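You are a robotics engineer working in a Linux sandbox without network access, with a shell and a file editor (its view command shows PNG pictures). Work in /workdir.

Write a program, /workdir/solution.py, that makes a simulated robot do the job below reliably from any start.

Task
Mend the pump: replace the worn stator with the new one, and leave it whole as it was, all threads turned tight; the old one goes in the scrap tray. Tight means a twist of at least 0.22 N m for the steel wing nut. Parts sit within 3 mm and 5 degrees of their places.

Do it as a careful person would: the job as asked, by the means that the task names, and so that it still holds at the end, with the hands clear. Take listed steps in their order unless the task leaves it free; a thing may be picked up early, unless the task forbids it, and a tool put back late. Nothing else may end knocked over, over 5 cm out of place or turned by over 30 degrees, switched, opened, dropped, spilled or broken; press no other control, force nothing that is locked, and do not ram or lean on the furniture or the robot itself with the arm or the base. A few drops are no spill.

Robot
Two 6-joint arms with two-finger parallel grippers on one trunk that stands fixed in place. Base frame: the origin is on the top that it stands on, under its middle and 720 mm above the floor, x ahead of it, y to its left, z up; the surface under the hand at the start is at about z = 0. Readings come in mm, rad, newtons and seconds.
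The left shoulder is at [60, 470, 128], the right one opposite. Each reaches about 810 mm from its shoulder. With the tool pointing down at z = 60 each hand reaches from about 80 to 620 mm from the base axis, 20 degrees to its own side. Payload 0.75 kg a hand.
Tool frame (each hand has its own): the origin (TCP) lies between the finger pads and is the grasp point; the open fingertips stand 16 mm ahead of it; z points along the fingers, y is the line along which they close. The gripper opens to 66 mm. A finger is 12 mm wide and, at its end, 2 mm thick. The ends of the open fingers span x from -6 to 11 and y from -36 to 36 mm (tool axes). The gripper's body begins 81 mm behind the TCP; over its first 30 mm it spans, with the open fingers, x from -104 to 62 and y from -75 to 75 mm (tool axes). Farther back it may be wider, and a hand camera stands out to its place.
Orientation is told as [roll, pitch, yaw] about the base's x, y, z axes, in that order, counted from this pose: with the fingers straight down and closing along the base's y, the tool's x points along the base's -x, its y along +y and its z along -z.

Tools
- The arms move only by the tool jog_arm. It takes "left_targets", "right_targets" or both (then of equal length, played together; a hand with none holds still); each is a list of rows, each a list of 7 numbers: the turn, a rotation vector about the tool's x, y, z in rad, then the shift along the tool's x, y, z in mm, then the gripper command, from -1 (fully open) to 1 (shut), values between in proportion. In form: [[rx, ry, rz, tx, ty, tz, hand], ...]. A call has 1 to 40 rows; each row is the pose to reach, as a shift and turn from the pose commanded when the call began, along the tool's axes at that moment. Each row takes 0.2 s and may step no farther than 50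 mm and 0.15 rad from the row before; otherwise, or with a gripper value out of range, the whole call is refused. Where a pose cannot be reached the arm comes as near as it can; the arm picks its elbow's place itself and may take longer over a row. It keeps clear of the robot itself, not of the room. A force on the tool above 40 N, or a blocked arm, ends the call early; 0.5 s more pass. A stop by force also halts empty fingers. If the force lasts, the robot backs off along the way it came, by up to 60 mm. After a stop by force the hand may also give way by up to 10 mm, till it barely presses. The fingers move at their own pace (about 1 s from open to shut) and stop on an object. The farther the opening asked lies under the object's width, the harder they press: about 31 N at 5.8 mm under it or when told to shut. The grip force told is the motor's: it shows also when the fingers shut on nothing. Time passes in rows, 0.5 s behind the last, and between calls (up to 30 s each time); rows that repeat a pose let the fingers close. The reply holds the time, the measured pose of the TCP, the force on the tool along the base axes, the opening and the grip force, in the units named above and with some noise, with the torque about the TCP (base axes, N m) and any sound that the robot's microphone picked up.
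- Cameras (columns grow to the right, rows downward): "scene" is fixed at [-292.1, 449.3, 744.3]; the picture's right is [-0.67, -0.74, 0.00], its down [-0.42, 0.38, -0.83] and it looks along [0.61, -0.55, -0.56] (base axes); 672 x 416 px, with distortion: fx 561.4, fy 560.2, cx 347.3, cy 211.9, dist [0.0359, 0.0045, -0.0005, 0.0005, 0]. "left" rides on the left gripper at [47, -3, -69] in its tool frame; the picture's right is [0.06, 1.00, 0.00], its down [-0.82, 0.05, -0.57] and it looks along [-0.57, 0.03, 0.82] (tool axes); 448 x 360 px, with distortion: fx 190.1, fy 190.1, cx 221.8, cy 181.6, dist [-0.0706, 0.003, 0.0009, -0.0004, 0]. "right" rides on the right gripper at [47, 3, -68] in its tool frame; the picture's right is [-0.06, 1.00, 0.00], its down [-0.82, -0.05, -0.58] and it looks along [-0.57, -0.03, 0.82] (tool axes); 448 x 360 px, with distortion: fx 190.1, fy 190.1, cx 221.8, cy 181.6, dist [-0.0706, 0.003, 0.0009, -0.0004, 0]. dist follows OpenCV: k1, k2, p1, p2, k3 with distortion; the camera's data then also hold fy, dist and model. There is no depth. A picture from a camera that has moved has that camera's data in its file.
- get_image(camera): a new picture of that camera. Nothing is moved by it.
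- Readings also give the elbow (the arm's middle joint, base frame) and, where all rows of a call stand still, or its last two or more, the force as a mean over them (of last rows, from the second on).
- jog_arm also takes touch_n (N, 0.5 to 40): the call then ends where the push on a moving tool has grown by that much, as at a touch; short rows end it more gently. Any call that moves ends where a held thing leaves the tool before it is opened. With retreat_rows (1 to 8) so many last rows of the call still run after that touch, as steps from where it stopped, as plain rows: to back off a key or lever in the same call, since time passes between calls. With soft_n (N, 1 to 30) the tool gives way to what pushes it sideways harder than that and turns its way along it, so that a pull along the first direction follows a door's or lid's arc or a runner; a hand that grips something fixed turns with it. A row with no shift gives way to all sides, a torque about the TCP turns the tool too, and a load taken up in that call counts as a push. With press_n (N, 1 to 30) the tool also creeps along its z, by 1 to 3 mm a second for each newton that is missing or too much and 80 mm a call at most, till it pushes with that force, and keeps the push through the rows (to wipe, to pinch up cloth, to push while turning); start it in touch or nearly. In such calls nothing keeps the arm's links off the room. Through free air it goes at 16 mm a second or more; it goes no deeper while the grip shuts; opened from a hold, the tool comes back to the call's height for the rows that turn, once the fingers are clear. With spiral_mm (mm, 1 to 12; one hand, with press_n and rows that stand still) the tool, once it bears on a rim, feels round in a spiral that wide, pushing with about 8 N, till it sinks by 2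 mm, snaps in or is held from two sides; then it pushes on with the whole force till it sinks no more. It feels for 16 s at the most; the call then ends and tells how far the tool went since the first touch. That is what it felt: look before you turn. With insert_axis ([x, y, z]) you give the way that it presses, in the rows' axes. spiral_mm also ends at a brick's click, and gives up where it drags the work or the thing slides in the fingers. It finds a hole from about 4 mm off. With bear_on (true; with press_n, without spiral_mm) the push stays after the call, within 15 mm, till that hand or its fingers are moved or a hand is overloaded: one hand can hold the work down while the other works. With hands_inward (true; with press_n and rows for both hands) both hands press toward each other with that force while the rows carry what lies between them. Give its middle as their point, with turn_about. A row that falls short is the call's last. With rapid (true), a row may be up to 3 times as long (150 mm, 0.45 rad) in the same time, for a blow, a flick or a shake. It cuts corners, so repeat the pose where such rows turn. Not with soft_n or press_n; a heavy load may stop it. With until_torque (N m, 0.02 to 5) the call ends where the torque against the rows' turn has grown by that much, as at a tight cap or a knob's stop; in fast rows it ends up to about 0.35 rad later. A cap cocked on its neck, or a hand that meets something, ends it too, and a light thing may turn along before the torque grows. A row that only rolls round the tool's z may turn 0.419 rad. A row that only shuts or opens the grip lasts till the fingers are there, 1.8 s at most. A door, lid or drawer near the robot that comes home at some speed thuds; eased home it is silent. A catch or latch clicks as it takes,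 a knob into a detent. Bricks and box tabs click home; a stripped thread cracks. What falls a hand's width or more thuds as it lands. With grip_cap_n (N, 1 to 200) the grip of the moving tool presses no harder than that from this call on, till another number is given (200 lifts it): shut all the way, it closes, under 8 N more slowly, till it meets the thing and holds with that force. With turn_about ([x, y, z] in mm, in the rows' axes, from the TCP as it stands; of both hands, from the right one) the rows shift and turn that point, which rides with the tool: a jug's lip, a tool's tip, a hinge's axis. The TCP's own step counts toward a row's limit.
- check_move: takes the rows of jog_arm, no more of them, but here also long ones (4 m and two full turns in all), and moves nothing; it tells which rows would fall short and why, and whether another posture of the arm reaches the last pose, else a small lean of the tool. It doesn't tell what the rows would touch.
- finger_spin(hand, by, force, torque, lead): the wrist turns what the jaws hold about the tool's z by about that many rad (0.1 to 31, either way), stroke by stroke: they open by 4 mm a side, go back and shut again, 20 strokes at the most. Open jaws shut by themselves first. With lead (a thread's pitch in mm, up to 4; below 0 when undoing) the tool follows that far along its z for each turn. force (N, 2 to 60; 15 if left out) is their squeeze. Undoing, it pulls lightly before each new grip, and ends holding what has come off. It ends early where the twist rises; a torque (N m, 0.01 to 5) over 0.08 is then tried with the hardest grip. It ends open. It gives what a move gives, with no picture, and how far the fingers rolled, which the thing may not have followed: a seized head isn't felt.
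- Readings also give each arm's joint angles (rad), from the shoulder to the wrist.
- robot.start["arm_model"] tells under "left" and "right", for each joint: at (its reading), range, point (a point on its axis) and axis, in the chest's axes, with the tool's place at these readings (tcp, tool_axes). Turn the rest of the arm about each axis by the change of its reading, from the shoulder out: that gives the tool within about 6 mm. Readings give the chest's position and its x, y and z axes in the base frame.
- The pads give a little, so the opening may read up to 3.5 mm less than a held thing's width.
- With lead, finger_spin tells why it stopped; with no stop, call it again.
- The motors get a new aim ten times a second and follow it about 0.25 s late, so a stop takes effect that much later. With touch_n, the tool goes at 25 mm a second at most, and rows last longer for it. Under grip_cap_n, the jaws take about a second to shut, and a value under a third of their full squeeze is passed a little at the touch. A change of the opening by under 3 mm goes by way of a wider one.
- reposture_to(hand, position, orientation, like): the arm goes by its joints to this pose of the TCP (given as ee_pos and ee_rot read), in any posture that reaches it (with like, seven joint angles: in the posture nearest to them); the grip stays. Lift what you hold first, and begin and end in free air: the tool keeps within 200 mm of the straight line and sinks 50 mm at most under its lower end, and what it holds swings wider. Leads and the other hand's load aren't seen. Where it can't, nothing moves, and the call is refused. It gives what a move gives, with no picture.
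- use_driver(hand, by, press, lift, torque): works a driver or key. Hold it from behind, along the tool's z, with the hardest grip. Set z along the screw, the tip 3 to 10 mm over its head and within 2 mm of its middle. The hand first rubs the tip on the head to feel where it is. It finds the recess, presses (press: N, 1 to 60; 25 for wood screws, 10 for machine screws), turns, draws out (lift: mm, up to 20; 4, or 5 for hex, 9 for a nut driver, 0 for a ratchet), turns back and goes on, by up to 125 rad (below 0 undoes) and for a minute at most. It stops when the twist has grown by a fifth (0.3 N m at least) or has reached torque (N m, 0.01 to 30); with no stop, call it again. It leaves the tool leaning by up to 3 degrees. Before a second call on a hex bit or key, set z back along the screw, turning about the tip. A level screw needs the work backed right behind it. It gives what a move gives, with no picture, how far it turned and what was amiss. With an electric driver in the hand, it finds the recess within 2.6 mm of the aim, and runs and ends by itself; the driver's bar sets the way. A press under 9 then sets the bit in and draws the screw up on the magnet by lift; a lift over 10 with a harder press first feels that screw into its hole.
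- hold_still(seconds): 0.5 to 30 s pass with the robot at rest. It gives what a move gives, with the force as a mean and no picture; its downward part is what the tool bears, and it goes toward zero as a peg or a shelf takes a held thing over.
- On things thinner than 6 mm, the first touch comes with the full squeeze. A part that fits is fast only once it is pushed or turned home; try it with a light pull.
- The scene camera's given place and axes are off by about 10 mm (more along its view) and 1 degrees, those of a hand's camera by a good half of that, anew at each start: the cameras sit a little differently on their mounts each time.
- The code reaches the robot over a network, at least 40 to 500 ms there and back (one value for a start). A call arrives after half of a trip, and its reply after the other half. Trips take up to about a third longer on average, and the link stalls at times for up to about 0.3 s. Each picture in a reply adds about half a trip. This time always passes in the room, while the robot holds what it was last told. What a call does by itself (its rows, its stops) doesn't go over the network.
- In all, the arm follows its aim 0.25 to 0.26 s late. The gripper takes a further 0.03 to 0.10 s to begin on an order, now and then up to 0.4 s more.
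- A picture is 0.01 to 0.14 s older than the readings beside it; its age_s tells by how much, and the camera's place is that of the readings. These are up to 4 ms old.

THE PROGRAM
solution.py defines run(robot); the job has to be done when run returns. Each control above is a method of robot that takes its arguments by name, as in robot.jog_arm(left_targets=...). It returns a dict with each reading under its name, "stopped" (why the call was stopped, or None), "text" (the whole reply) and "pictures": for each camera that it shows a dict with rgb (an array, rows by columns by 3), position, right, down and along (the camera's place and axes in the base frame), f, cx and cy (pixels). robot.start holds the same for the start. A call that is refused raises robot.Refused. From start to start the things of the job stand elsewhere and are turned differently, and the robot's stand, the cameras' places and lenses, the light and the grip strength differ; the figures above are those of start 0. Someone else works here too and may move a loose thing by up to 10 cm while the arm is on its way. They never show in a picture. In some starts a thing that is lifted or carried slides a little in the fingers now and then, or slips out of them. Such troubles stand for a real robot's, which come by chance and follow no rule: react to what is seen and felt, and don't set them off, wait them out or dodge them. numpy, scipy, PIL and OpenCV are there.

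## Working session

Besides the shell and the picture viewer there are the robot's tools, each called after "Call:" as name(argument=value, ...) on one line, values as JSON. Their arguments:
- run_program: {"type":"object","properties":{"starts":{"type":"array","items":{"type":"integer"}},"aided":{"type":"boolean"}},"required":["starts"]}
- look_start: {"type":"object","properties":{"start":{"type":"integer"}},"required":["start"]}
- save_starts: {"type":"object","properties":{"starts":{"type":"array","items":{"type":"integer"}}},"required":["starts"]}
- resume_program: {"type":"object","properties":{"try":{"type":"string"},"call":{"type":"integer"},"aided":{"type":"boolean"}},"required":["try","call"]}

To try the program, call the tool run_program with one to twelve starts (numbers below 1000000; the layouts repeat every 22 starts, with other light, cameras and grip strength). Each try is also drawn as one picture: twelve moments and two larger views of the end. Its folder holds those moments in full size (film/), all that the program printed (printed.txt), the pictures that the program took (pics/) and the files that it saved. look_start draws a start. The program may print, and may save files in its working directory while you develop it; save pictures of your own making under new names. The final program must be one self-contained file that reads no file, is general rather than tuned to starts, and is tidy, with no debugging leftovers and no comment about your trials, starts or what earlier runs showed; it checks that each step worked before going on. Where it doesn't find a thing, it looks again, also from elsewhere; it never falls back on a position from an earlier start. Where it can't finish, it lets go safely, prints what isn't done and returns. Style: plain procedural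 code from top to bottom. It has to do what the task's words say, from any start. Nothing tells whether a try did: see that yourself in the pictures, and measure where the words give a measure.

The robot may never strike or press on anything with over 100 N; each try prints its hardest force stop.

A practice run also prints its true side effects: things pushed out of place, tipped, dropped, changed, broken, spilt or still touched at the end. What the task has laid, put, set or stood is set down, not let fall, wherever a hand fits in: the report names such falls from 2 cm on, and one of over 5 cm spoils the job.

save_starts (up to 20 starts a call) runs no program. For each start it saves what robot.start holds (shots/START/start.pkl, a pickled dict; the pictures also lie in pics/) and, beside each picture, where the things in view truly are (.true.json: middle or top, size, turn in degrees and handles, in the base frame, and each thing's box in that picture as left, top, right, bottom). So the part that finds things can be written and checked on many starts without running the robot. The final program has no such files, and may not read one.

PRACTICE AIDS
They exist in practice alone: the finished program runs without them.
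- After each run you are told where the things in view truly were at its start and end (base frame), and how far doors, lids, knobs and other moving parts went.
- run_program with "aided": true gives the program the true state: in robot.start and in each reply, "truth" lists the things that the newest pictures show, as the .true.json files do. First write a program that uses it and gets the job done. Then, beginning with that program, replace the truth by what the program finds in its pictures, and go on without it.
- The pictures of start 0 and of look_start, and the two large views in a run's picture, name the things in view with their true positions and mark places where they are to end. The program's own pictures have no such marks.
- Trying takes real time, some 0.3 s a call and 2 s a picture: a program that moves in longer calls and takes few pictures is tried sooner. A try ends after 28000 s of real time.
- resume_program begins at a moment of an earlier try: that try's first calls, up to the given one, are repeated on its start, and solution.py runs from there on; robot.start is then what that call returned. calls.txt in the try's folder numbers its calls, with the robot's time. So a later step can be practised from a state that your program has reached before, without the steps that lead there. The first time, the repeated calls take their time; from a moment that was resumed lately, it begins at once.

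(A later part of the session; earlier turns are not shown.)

View /tmp/m.png

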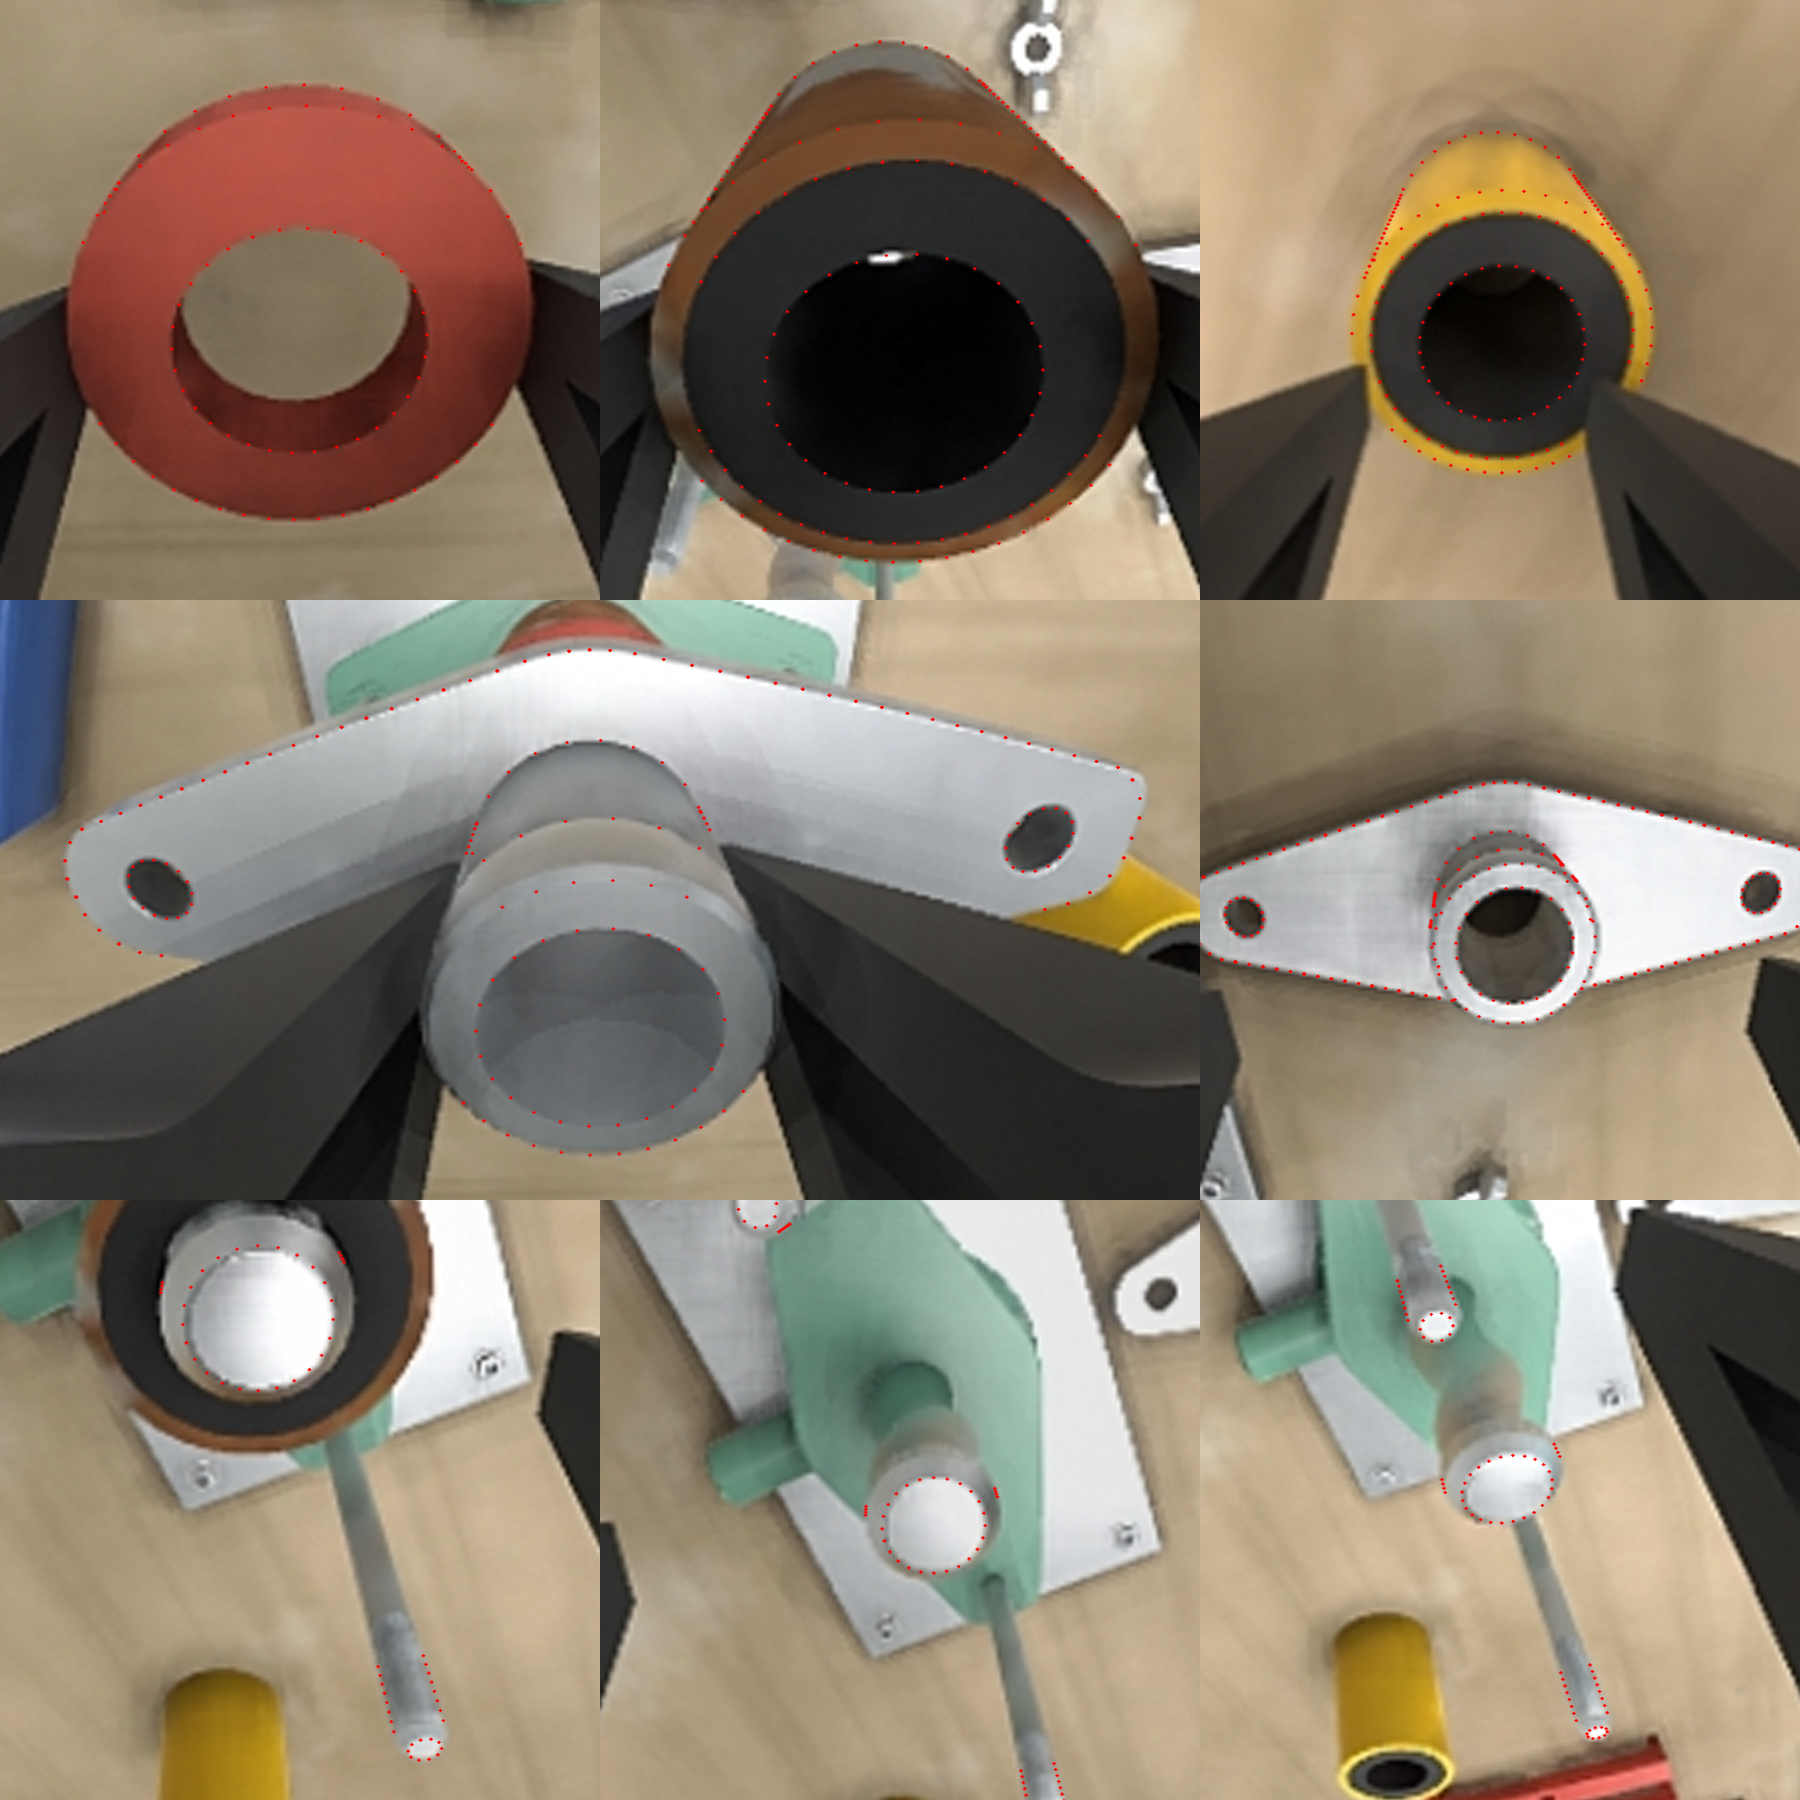

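```bash
cd /workdir; ls; ls src dev runs; wc -l src/*.py dev/*.py
```

```text
dev
pics
runs
shots
solution.py
src
start0
dev:
F.pkl
G.pkl
MO.pkl
__pycache__
arm.py
fing2.py
geo.py
lib.py
mont.py
nutfit.py
partfit.py
poses005.pkl
poslog.py
x.py

runs:
003_start0
004_start0
005_start0
005_start2
005_start3
005_start4
005_start5
005_start9
006_start9
007_start9
008_start0
008_start9
009_start0
010_start0
011_start0
012_start0
013_start0
014_start0
015_start0
016_start0
016_start2
017_start0
018_start0

src:
a_geom.py
b_shapes.py
c_parts.py
d_fit.py
e_arm.py
f_see.py
g_work.py
   86 src/a_geom.py
   57 src/b_shapes.py
   79 src/c_parts.py
  161 src/d_fit.py
  262 src/e_arm.py
  109 src/f_see.py
   54 src/g_work.py
   11 dev/arm.py
   39 dev/fing2.py
   80 dev/geo.py
   20 dev/lib.py
   17 dev/mont.py
   18 dev/nutfit.py
   35 dev/partfit.py
    6 dev/poslog.py
   44 dev/x.py
 1078 total
```

```bash
cd /workdir; cat src/a_geom.py src/b_shapes.py src/c_parts.py src/d_fit.py
```

```text
import cv2
import numpy as np
from scipy.spatial.transform import Rotation

# ---------------------------------------------------------------- geometry

DOWN = np.diag([-1.0, 1.0, -1.0])       # tool axes with the fingers straight down
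UP = np.array([0.0, 0.0, 1.0])


def frame(axes=np.eye(3), place=(0, 0, 0)):
    pose = np.eye(4)
    pose[:3, :3] = axes
    pose[:3, 3] = place
    return pose


def shift(x=0.0, y=0.0, z=0.0):
    return frame(place=(x, y, z))


def turn(vector):
    return frame(cv2.Rodrigues(np.array(vector, float))[0])


def spin(angle):
    return turn([0.0, 0.0, angle])


def twist(q):
    """The pose for a rotation vector followed by a shift."""
    return shift(*q[3:6]) @ turn(q[:3])


def untwist(pose):
    return np.r_[Rotation.from_matrix(pose[:3, :3]).as_rotvec(), pose[:3, 3]]


def inverse(pose):
    return frame(pose[:3, :3].T, -pose[:3, :3].T @ pose[:3, 3])


def carry(pose, points):
    return np.asarray(points, float) @ pose[:3, :3].T + pose[:3, 3]


def length(vector):
    return float(np.linalg.norm(vector))


def wrap(angle, period=2 * np.pi):
    return (angle + period / 2) % period - period / 2


def project(picture, points):
    """Pixels of points given in the camera's frame."""
    depth = np.maximum(points[:, 2], 1.0)
    x, y = points[:, 0] / depth, points[:, 1] / depth
    k1, k2, p1, p2, k3 = picture["dist"]
    r2 = np.minimum(x * x + y * y, 3.5)
    gain = 1 + r2 * (k1 + r2 * (k2 + r2 * k3))
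    u = x * gain + 2 * p1 * x * y + p2 * (r2 + 2 * x * x)
    v = y * gain + 2 * p2 * x * y + p1 * (r2 + 2 * y * y)
    return np.c_[picture["f"] * u + picture["cx"], picture["fy"] * v + picture["cy"]]


def rays(picture, pixels):
    """Directions, in the camera's frame, that pixels look along."""
    pixels = np.asarray(pixels, float).reshape(-1, 2)
    scale = np.array([picture["f"], picture["fy"]])
    flat = (pixels - [picture["cx"], picture["cy"]]) / scale
    for _ in range(12):
        flat = flat + (pixels - project(picture, 10 * np.c_[flat, np.ones(len(flat))])) / scale
    return np.c_[flat, np.ones(len(flat))]


def on_plane(picture, camera, pixels, height):
    """Where pixels meet the level plane at that height."""
    ways = rays(picture, pixels) @ camera[:3, :3].T
    reach = (height - camera[2, 3]) / np.minimum(ways[:, 2], -1e-3)
    return camera[:3, 3] + ways * reach[:, None]


def told_camera(picture):
    axes = np.array([picture["right"], picture["down"], picture["along"]], float).T
    return frame(Rotation.from_matrix(axes).as_matrix(), picture["position"])
# ---------------------------------------------------------------- shapes
# A shape holds sample points on its edges with their tangents, upright barrels (whose outline
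# depends on the view) and convex solids that hide what lies behind them.

SKIN = 0.25     # solids are shrunk by this much, so that they do not hide their own edges


def shape(edges=(), barrels=(), solids=()):
    return {"edges": np.vstack([np.zeros((0, 6)), *edges]), "barrels": list(barrels),
            "solids": list(solids)}


def joined(*shapes):
    return shape([s["edges"] for s in shapes], [b for s in shapes for b in s["barrels"]],
                 [b for s in shapes for b in s["solids"]])


def line(a, b, count):
    a, b = np.array(a, float), np.array(b, float)
    along = (np.arange(count)[:, None] + 0.5) / count
    return np.c_[a + along * (b - a), np.tile((b - a) / length(b - a), (count, 1))]


def circle(radius, z, count, x=0.0, y=0.0):
    a = (np.arange(count) + 0.5) * 2 * np.pi / count
    return np.c_[x + radius * np.cos(a), y + radius * np.sin(a), z + 0 * a,
                 -np.sin(a), np.cos(a), 0 * a]


def outline(corners, z, counts):
    ends = zip(corners, np.roll(corners, -1, axis=0), counts)
    return np.vstack([line([*a, z], [*b, z], n) for a, b, n in ends if n])


def prism(corners, z0, z1, pose=np.eye(4)):
    """The faces of a convex upright prism whose corners run anticlockwise."""
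    corners = np.array(corners, float)
    sides = np.roll(corners, -1, axis=0) - corners
    normals = np.c_[sides[:, 1], -sides[:, 0]] / np.linalg.norm(sides, axis=1)[:, None]
    faces = np.c_[normals, np.zeros(len(corners)), np.sum(normals * corners, axis=1)]
    faces = np.vstack([faces, [0, 0, 1, z1], [0, 0, -1, -z0]])
    normals = faces[:, :3] @ pose[:3, :3].T
    return np.c_[normals, faces[:, 3] + normals @ pose[:3, 3] - SKIN]


def drum(radius, z0, z1, x=0.0, y=0.0, sides=20):
    return prism(circle(radius, 0, sides, x, y)[:, :2], z0, z1)


def rectangle(x, y):
    return np.array([[x, -y], [x, y], [-x, y], [-x, -y]], float)


def lozenge(waist, waist_run, tip, reach):
    """The outline of a two-bolt flange that lies along y."""
    half = np.array([[tip, -reach], [waist, -waist_run], [waist, waist_run], [tip, reach]], float)
    return np.vstack([half, -half])
# ---------------------------------------------------------------- the things of the job
# The pump's frame lies on the bench under the rotor, with the rods along y and the inlet along x.
# A loose part's frame lies in the middle of its underside. Sizes are in mm.

ROD_Y = 62.0
ROD_TOP = 150.5
SEAT = {"stator": 44.0, "ring": 116.0, "flange": 128.0, "nut": 140.0}
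FINGERTIP = np.array([3.0, 0.0, 18.5])


def pump_shape():
    plate, body = rectangle(59.4, 94.4), lozenge(36.0, 5.0, 12.0, 75.4)
    runs = [20, 0, 20, 4] * 2
    return shape(
        [outline(plate, 7.4, [40, 28, 40, 28]), outline(body, 44.0, runs),
         outline(body, 33.0, runs), circle(39.7, 8.6, 40)],
        [(0, y, 4.0, 46, 138, 24) for y in (-ROD_Y, ROD_Y)],
        [prism(plate, 0, 7.4), prism(body, 33, 44), drum(28, 0, 33, sides=12)]
        + [drum(4, 44, ROD_TOP, 0, y, 8) for y in (-ROD_Y, ROD_Y)])


def stator_shape():
    return shape([circle(25.7, 0, 40), circle(25.7, 72, 40), circle(15, 72, 24)],
                 [(0, 0, 25.7, 2, 70, 18)], [drum(25.7, 0, 72)])


def ring_shape():
    return shape([circle(25.7, 0.3, 40), circle(25.7, 12, 48), circle(13, 12, 32)],
                 [(0, 0, 25.7, 1, 11, 4)], [drum(25.7, 0.3, 12)])


def flange_shape():
    plate = lozenge(25.1, 8.0, 8.6, 75.2)
    runs = [20, 0, 20, 4] * 2
    return shape([outline(plate, 0.5, runs), outline(plate, 12, runs), circle(15.8, 12, 24),
                  circle(15.5, 50.8, 32), circle(10.6, 50.8, 24)],
                 [(0, 0, 15.8, 14, 32, 8)], [prism(plate, 0.5, 12), drum(15.5, 12, 50.8)])


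def nut_shape():
    wing = np.array([[8.9, 4.0], [19.9, 13.5], [19.9, 20.4], [17.1, 22.6], [11.0, 22.6], [6.3, 11.35]])
    edges = [circle(7.95, 11.35, 24), circle(7.95, 0, 20), circle(4.24, 11.35, 12)]
    solids = [drum(7.95, 0, 11.35, sides=12)]
    for side in (0, np.pi):
        upright = spin(side) @ frame([[0, 0, 1], [1, 0, 0], [0, 1, 0]])
        rim = np.vstack([outline(wing, x, [6, 3, 2, 3, 6, 0]) for x in (-1.95, 1.95)]
                        + [line([*corner, -1.95], [*corner, 1.95], 2) for corner in wing[1:5]])
        edges.append(np.c_[carry(upright, rim[:, :3]), rim[:, 3:] @ upright[:3, :3].T])
        solids.append(prism(wing, -1.95, 1.95, upright))
    return shape(edges, [(0, 0, 7.95, 1, 10, 4)], solids)


def finger_shape(opening):
    """The outline edges of both fingers, in the tool's frame."""
    edges = np.vstack([line([-4.07, 0.68, 12], [-26.72, 7.03, -50], 30),
                       line([8.74, 3.43, 15], [15.69, 18.86, -20], 24),
                       line([7.0, 0.1, 18.57], [-1.0, 0.0, 18.34], 8)]) + [0, opening / 2, 0, 0, 0, 0]
    return shape([edges, edges * [1, -1, 1, 1, -1, 1]])


def finger_mask(picture, mount, opening):
    """The pixels that the fingers cover, with a margin."""
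    blade = np.array([[8, 0, 18.6], [-2, 0, 18.4], [8, 2, 18.6], [-30, 8, -60], [-30, 34, -60],
                      [19, 27, -38], [19, 5, -38]], float)
    knuckle = np.array([[x, y, z] for x, z in ((17, -26), (25, -38), (29, -50), (-25, -60))
                        for y in (5, 34)], float)
    mask = np.zeros(picture["rgb"].shape[:2], np.uint8)
    for side in (-1, 1):
        for corners in (blade, knuckle):
            corners = carry(inverse(mount), (corners + [0, opening / 2, 0]) * [1, side, 1])
            points = np.vstack([corners + t * (corner - corners)
                                for corner in corners for t in (0.1, 0.25, 0.5, 1)])
            hull = cv2.convexHull(project(picture, points[points[:, 2] > 4]).astype(np.int32))
            cv2.fillConvexPoly(mask, hull, 1)
    return cv2.dilate(mask, cv2.getStructuringElement(cv2.MORPH_ELLIPSE, (7, 7))) > 0


SHAPES = {"pump": pump_shape(), "stator": stator_shape(), "ring": ring_shape(),
          "flange": flange_shape(), "nut": nut_shape()}
# ---------------------------------------------------------------- fitting shapes to pictures

def hidden(points, eye, solids):
    """Which points have one of the solids between them and the eye."""
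    covered = np.zeros(len(points), bool)
    for faces in solids:
        start = points @ faces[:, :3].T - faces[:, 3]
        slope = (eye @ faces[:, :3].T - faces[:, 3]) - start
        cut = -start / np.where(np.abs(slope) < 1e-9, 1e-9, slope)
        enter = np.where(slope < 0, cut, 0.0).max(axis=1)
        leave = np.where(slope >= 0, cut, 1.0).min(axis=1)
        covered |= np.maximum(enter, 0.0) < np.minimum(leave, 1.0)
    return covered


def edges_from(body, eye):
    """All edge samples of a shape, with its barrels' outlines as seen from the eye."""
    edges = [body["edges"]]
    for x, y, radius, z0, z1, count in body["barrels"]:
        bearing = np.arctan2(eye[1] - y, eye[0] - x)
        half = np.arccos(min(radius / max(np.hypot(eye[0] - x, eye[1] - y), 1e-6), 1.0))
        for a in (bearing - half, bearing + half):
            u, v = x + radius * np.cos(a), y + radius * np.sin(a)
            edges.append(line([u, v, z0], [u, v, z1], count))
    return np.vstack(edges)


def in_sight(picture, scene):
    """For each (shape, pose in the camera's frame) of the scene, the edge samples in view."""
    height, width = picture["rgb"].shape[:2]
    backs = [inverse(pose) for _, pose in scene]
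    seen = []
    for (body, pose), back in zip(scene, backs):
        edges = edges_from(body, back[:3, 3])
        points = carry(pose, edges[:, :3])
        pixels = project(picture, points)
        keep = (points[:, 2] > 20) & np.all((pixels > 3) & (pixels < [width - 4, height - 4]), axis=1)
        if "blind" in picture and body.get("masked", True):
            u, v = pixels[keep].round().astype(int).T
            keep[keep] = ~picture["blind"][v, u]
        for (other, _), to_other in zip(scene, backs):
            keep[keep] = ~hidden(carry(to_other, points[keep]), to_other[:3, 3], other["solids"])
        seen.append(edges[keep])
    return seen


def pixels_of(picture, scene, seen, ahead=0.0):
    points = [carry(pose, e[:, :3] + ahead * e[:, 3:]) for (_, pose), e in zip(scene, seen)]
    return project(picture, np.vstack(points))


def normals_of(picture, scene, seen, pixels):
    along = pixels_of(picture, scene, seen, 0.1) - pixels
    along /= np.maximum(np.linalg.norm(along, axis=1), 1e-9)[:, None]
    return np.c_[-along[:, 1], along[:, 0]]


def tones(picture):
    """The picture's colours, scaled so that an edge counts alike in dim and bright light."""
    if "tones" not in picture:
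        image = np.sqrt(picture["rgb"].astype(np.float32) + 8)
        image *= 100 / np.median(image[:len(image) // 2])
        grey = image.mean(axis=2, keepdims=True)
        picture["tones"] = cv2.GaussianBlur(grey + 1.6 * (image - grey), (0, 0), 0.5)
    return picture["tones"]


def contrast_across(picture, pixels, normals, steps):
    """How sharply the colour changes at these steps along each sample's normal."""
    grid = np.r_[steps[0] - 0.5, steps, steps[-1] + 0.5]
    line_of = pixels[:, None] + grid[None, :, None] * normals[:, None]
    along = np.c_[normals[:, 1], -normals[:, 0]][:, None]
    profile = 0
    for aside in (-1.2, -0.4, 0.4, 1.2):
        spots = (line_of + aside * along).astype(np.float32)
        profile = profile + cv2.remap(tones(picture), spots, None, cv2.INTER_CUBIC,
                                      borderMode=cv2.BORDER_REPLICATE) / 4
    return np.linalg.norm(profile[:, 2:] - profile[:, :-2], axis=2) / np.sqrt(3)


def nearest_edges(picture, pixels, normals, reach):
    """The offset of the likeliest picture edge from each sample, and a weight for it."""
    span = np.ceil(2 * reach + 1)
    steps = np.arange(-span, span + 0.1, 0.5)
    sharp = contrast_across(picture, pixels, normals, steps)
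    before, here, after = sharp[:, :-2], sharp[:, 1:-1], sharp[:, 2:]
    peak = (here > before) & (here >= after) & (here > 1.2)
    offsets = steps[1:-1] + 0.25 * (before - after) / np.minimum(before - 2 * here + after, -1e-6) * peak
    worth = peak * here / (here + 5.0)
    best = np.argmax(worth * np.exp(-0.5 * (offsets / reach) ** 2), axis=1)
    rows = np.arange(len(pixels))
    return offsets[rows, best], worth[rows, best]


def fit(pictures, scenes_at, spread, reaches=(4, 3, 2, 1.5, 1, 1), start=None):
    """Finds the q for which the shapes of scenes_at(q), one scene a picture, lie on the edges.

    spread is how far each entry of q is expected from zero. Returns q and, for each shape of the
    first picture, how many samples are in view and what share of them lies on an edge."""
    spread = np.asarray(spread, float)
    q = np.zeros(len(spread)) if start is None else np.array(start, float)
    nudges = np.diag(spread * 1e-3)
    for reach in reaches:
        scenes = scenes_at(q)
        nudged = [scenes_at(q + nudge) for nudge in nudges]
        slopes, offsets, worths, counts = [], [], [], []
        for k, (picture, scene) in enumerate(zip(pictures, scenes)):
            seen = in_sight(picture, scene)
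            counts.append([len(e) for e in seen])
            if not sum(counts[-1]):
                continue
            pixels = pixels_of(picture, scene, seen)
            normals = normals_of(picture, scene, seen, pixels)
            offset, worth = nearest_edges(picture, pixels, normals, reach)
            slopes.append(np.array([np.sum((pixels_of(picture, other[k], seen) - pixels) * normals, axis=1)
                                    for other in nudged]).T * 1e3)
            offsets.append(offset)
            worths.append(worth)
        if not sum(counts[0]):
            return q, [(0, 0.0)] * len(counts[0])
        slope, offset, worth = np.vstack(slopes), np.concatenate(offsets), np.concatenate(worths)
        step = np.zeros(len(q))
        for width in (reach, 0.7 * reach, 0.5 * reach, 0.5 * reach):
            weight = worth / (1 + ((offset - slope @ step) / width) ** 2) ** 2 / max(reach, 1.0) ** 2
            step = np.linalg.solve((slope.T * weight) @ slope + np.eye(len(q)),
                                   (slope.T * weight) @ offset - q / spread)
        q = q + step * spread
    match = np.minimum(worth / 0.5, 1.0) * np.exp(-0.5 * ((offset - slope @ step) / 0.7) ** 2)
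    pieces = np.split(match, np.cumsum(counts[0]))[:-1]
    return q, [(len(piece), float(piece.mean()) if len(piece) else 0.0) for piece in pieces]


def edge_scores(picture, edges, poses):
    """For each pose (in the camera's frame), how well the edge samples run along picture edges."""
    if "grain" not in picture:
        smooth = cv2.GaussianBlur(tones(picture), (0, 0), 1.0)
        gx, gy = (cv2.Sobel(smooth, cv2.CV_32F, *way) / 8 for way in ((1, 0), (0, 1)))
        xx, xy, yy = (gx * gx).sum(axis=2), (gx * gy).sum(axis=2), (gy * gy).sum(axis=2)
        picture["grain"] = np.dstack([yy - xx, -2 * xy]) / (xx + yy + 12.0)[:, :, None]
    scores = []
    for batch in np.array_split(np.array(poses), len(poses) // 400 + 1):
        points = edges[:, :3] @ batch[:, :3, :3].transpose(0, 2, 1) + batch[:, None, :3, 3]
        ahead = points + 0.1 * edges[:, 3:] @ batch[:, :3, :3].transpose(0, 2, 1)
        pixels = project(picture, points.reshape(-1, 3))
        du, dv = (project(picture, ahead.reshape(-1, 3)) - pixels).T
        heading = np.c_[du * du - dv * dv, 2 * du * dv] / (du * du + dv * dv + 1e-12)[:, None]
        spots = pixels.reshape(len(batch), -1, 2).astype(np.float32)
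        grain = cv2.remap(picture["grain"], spots, None, cv2.INTER_LINEAR)
        scores.append((grain * heading.reshape(grain.shape)).sum(axis=2).mean(axis=1))
    return np.concatenate(scores)


def grid(*axes):
    return np.stack(np.meshgrid(*axes, indexing="ij"), axis=-1).reshape(-1, len(axes))


def twists(qs):
    poses = np.tile(np.eye(4), (len(qs), 1, 1))
    poses[:, :3, :3] = Rotation.from_rotvec(qs[:, :3]).as_matrix()
    poses[:, :3, 3] = qs[:, 3:]
    return poses
```

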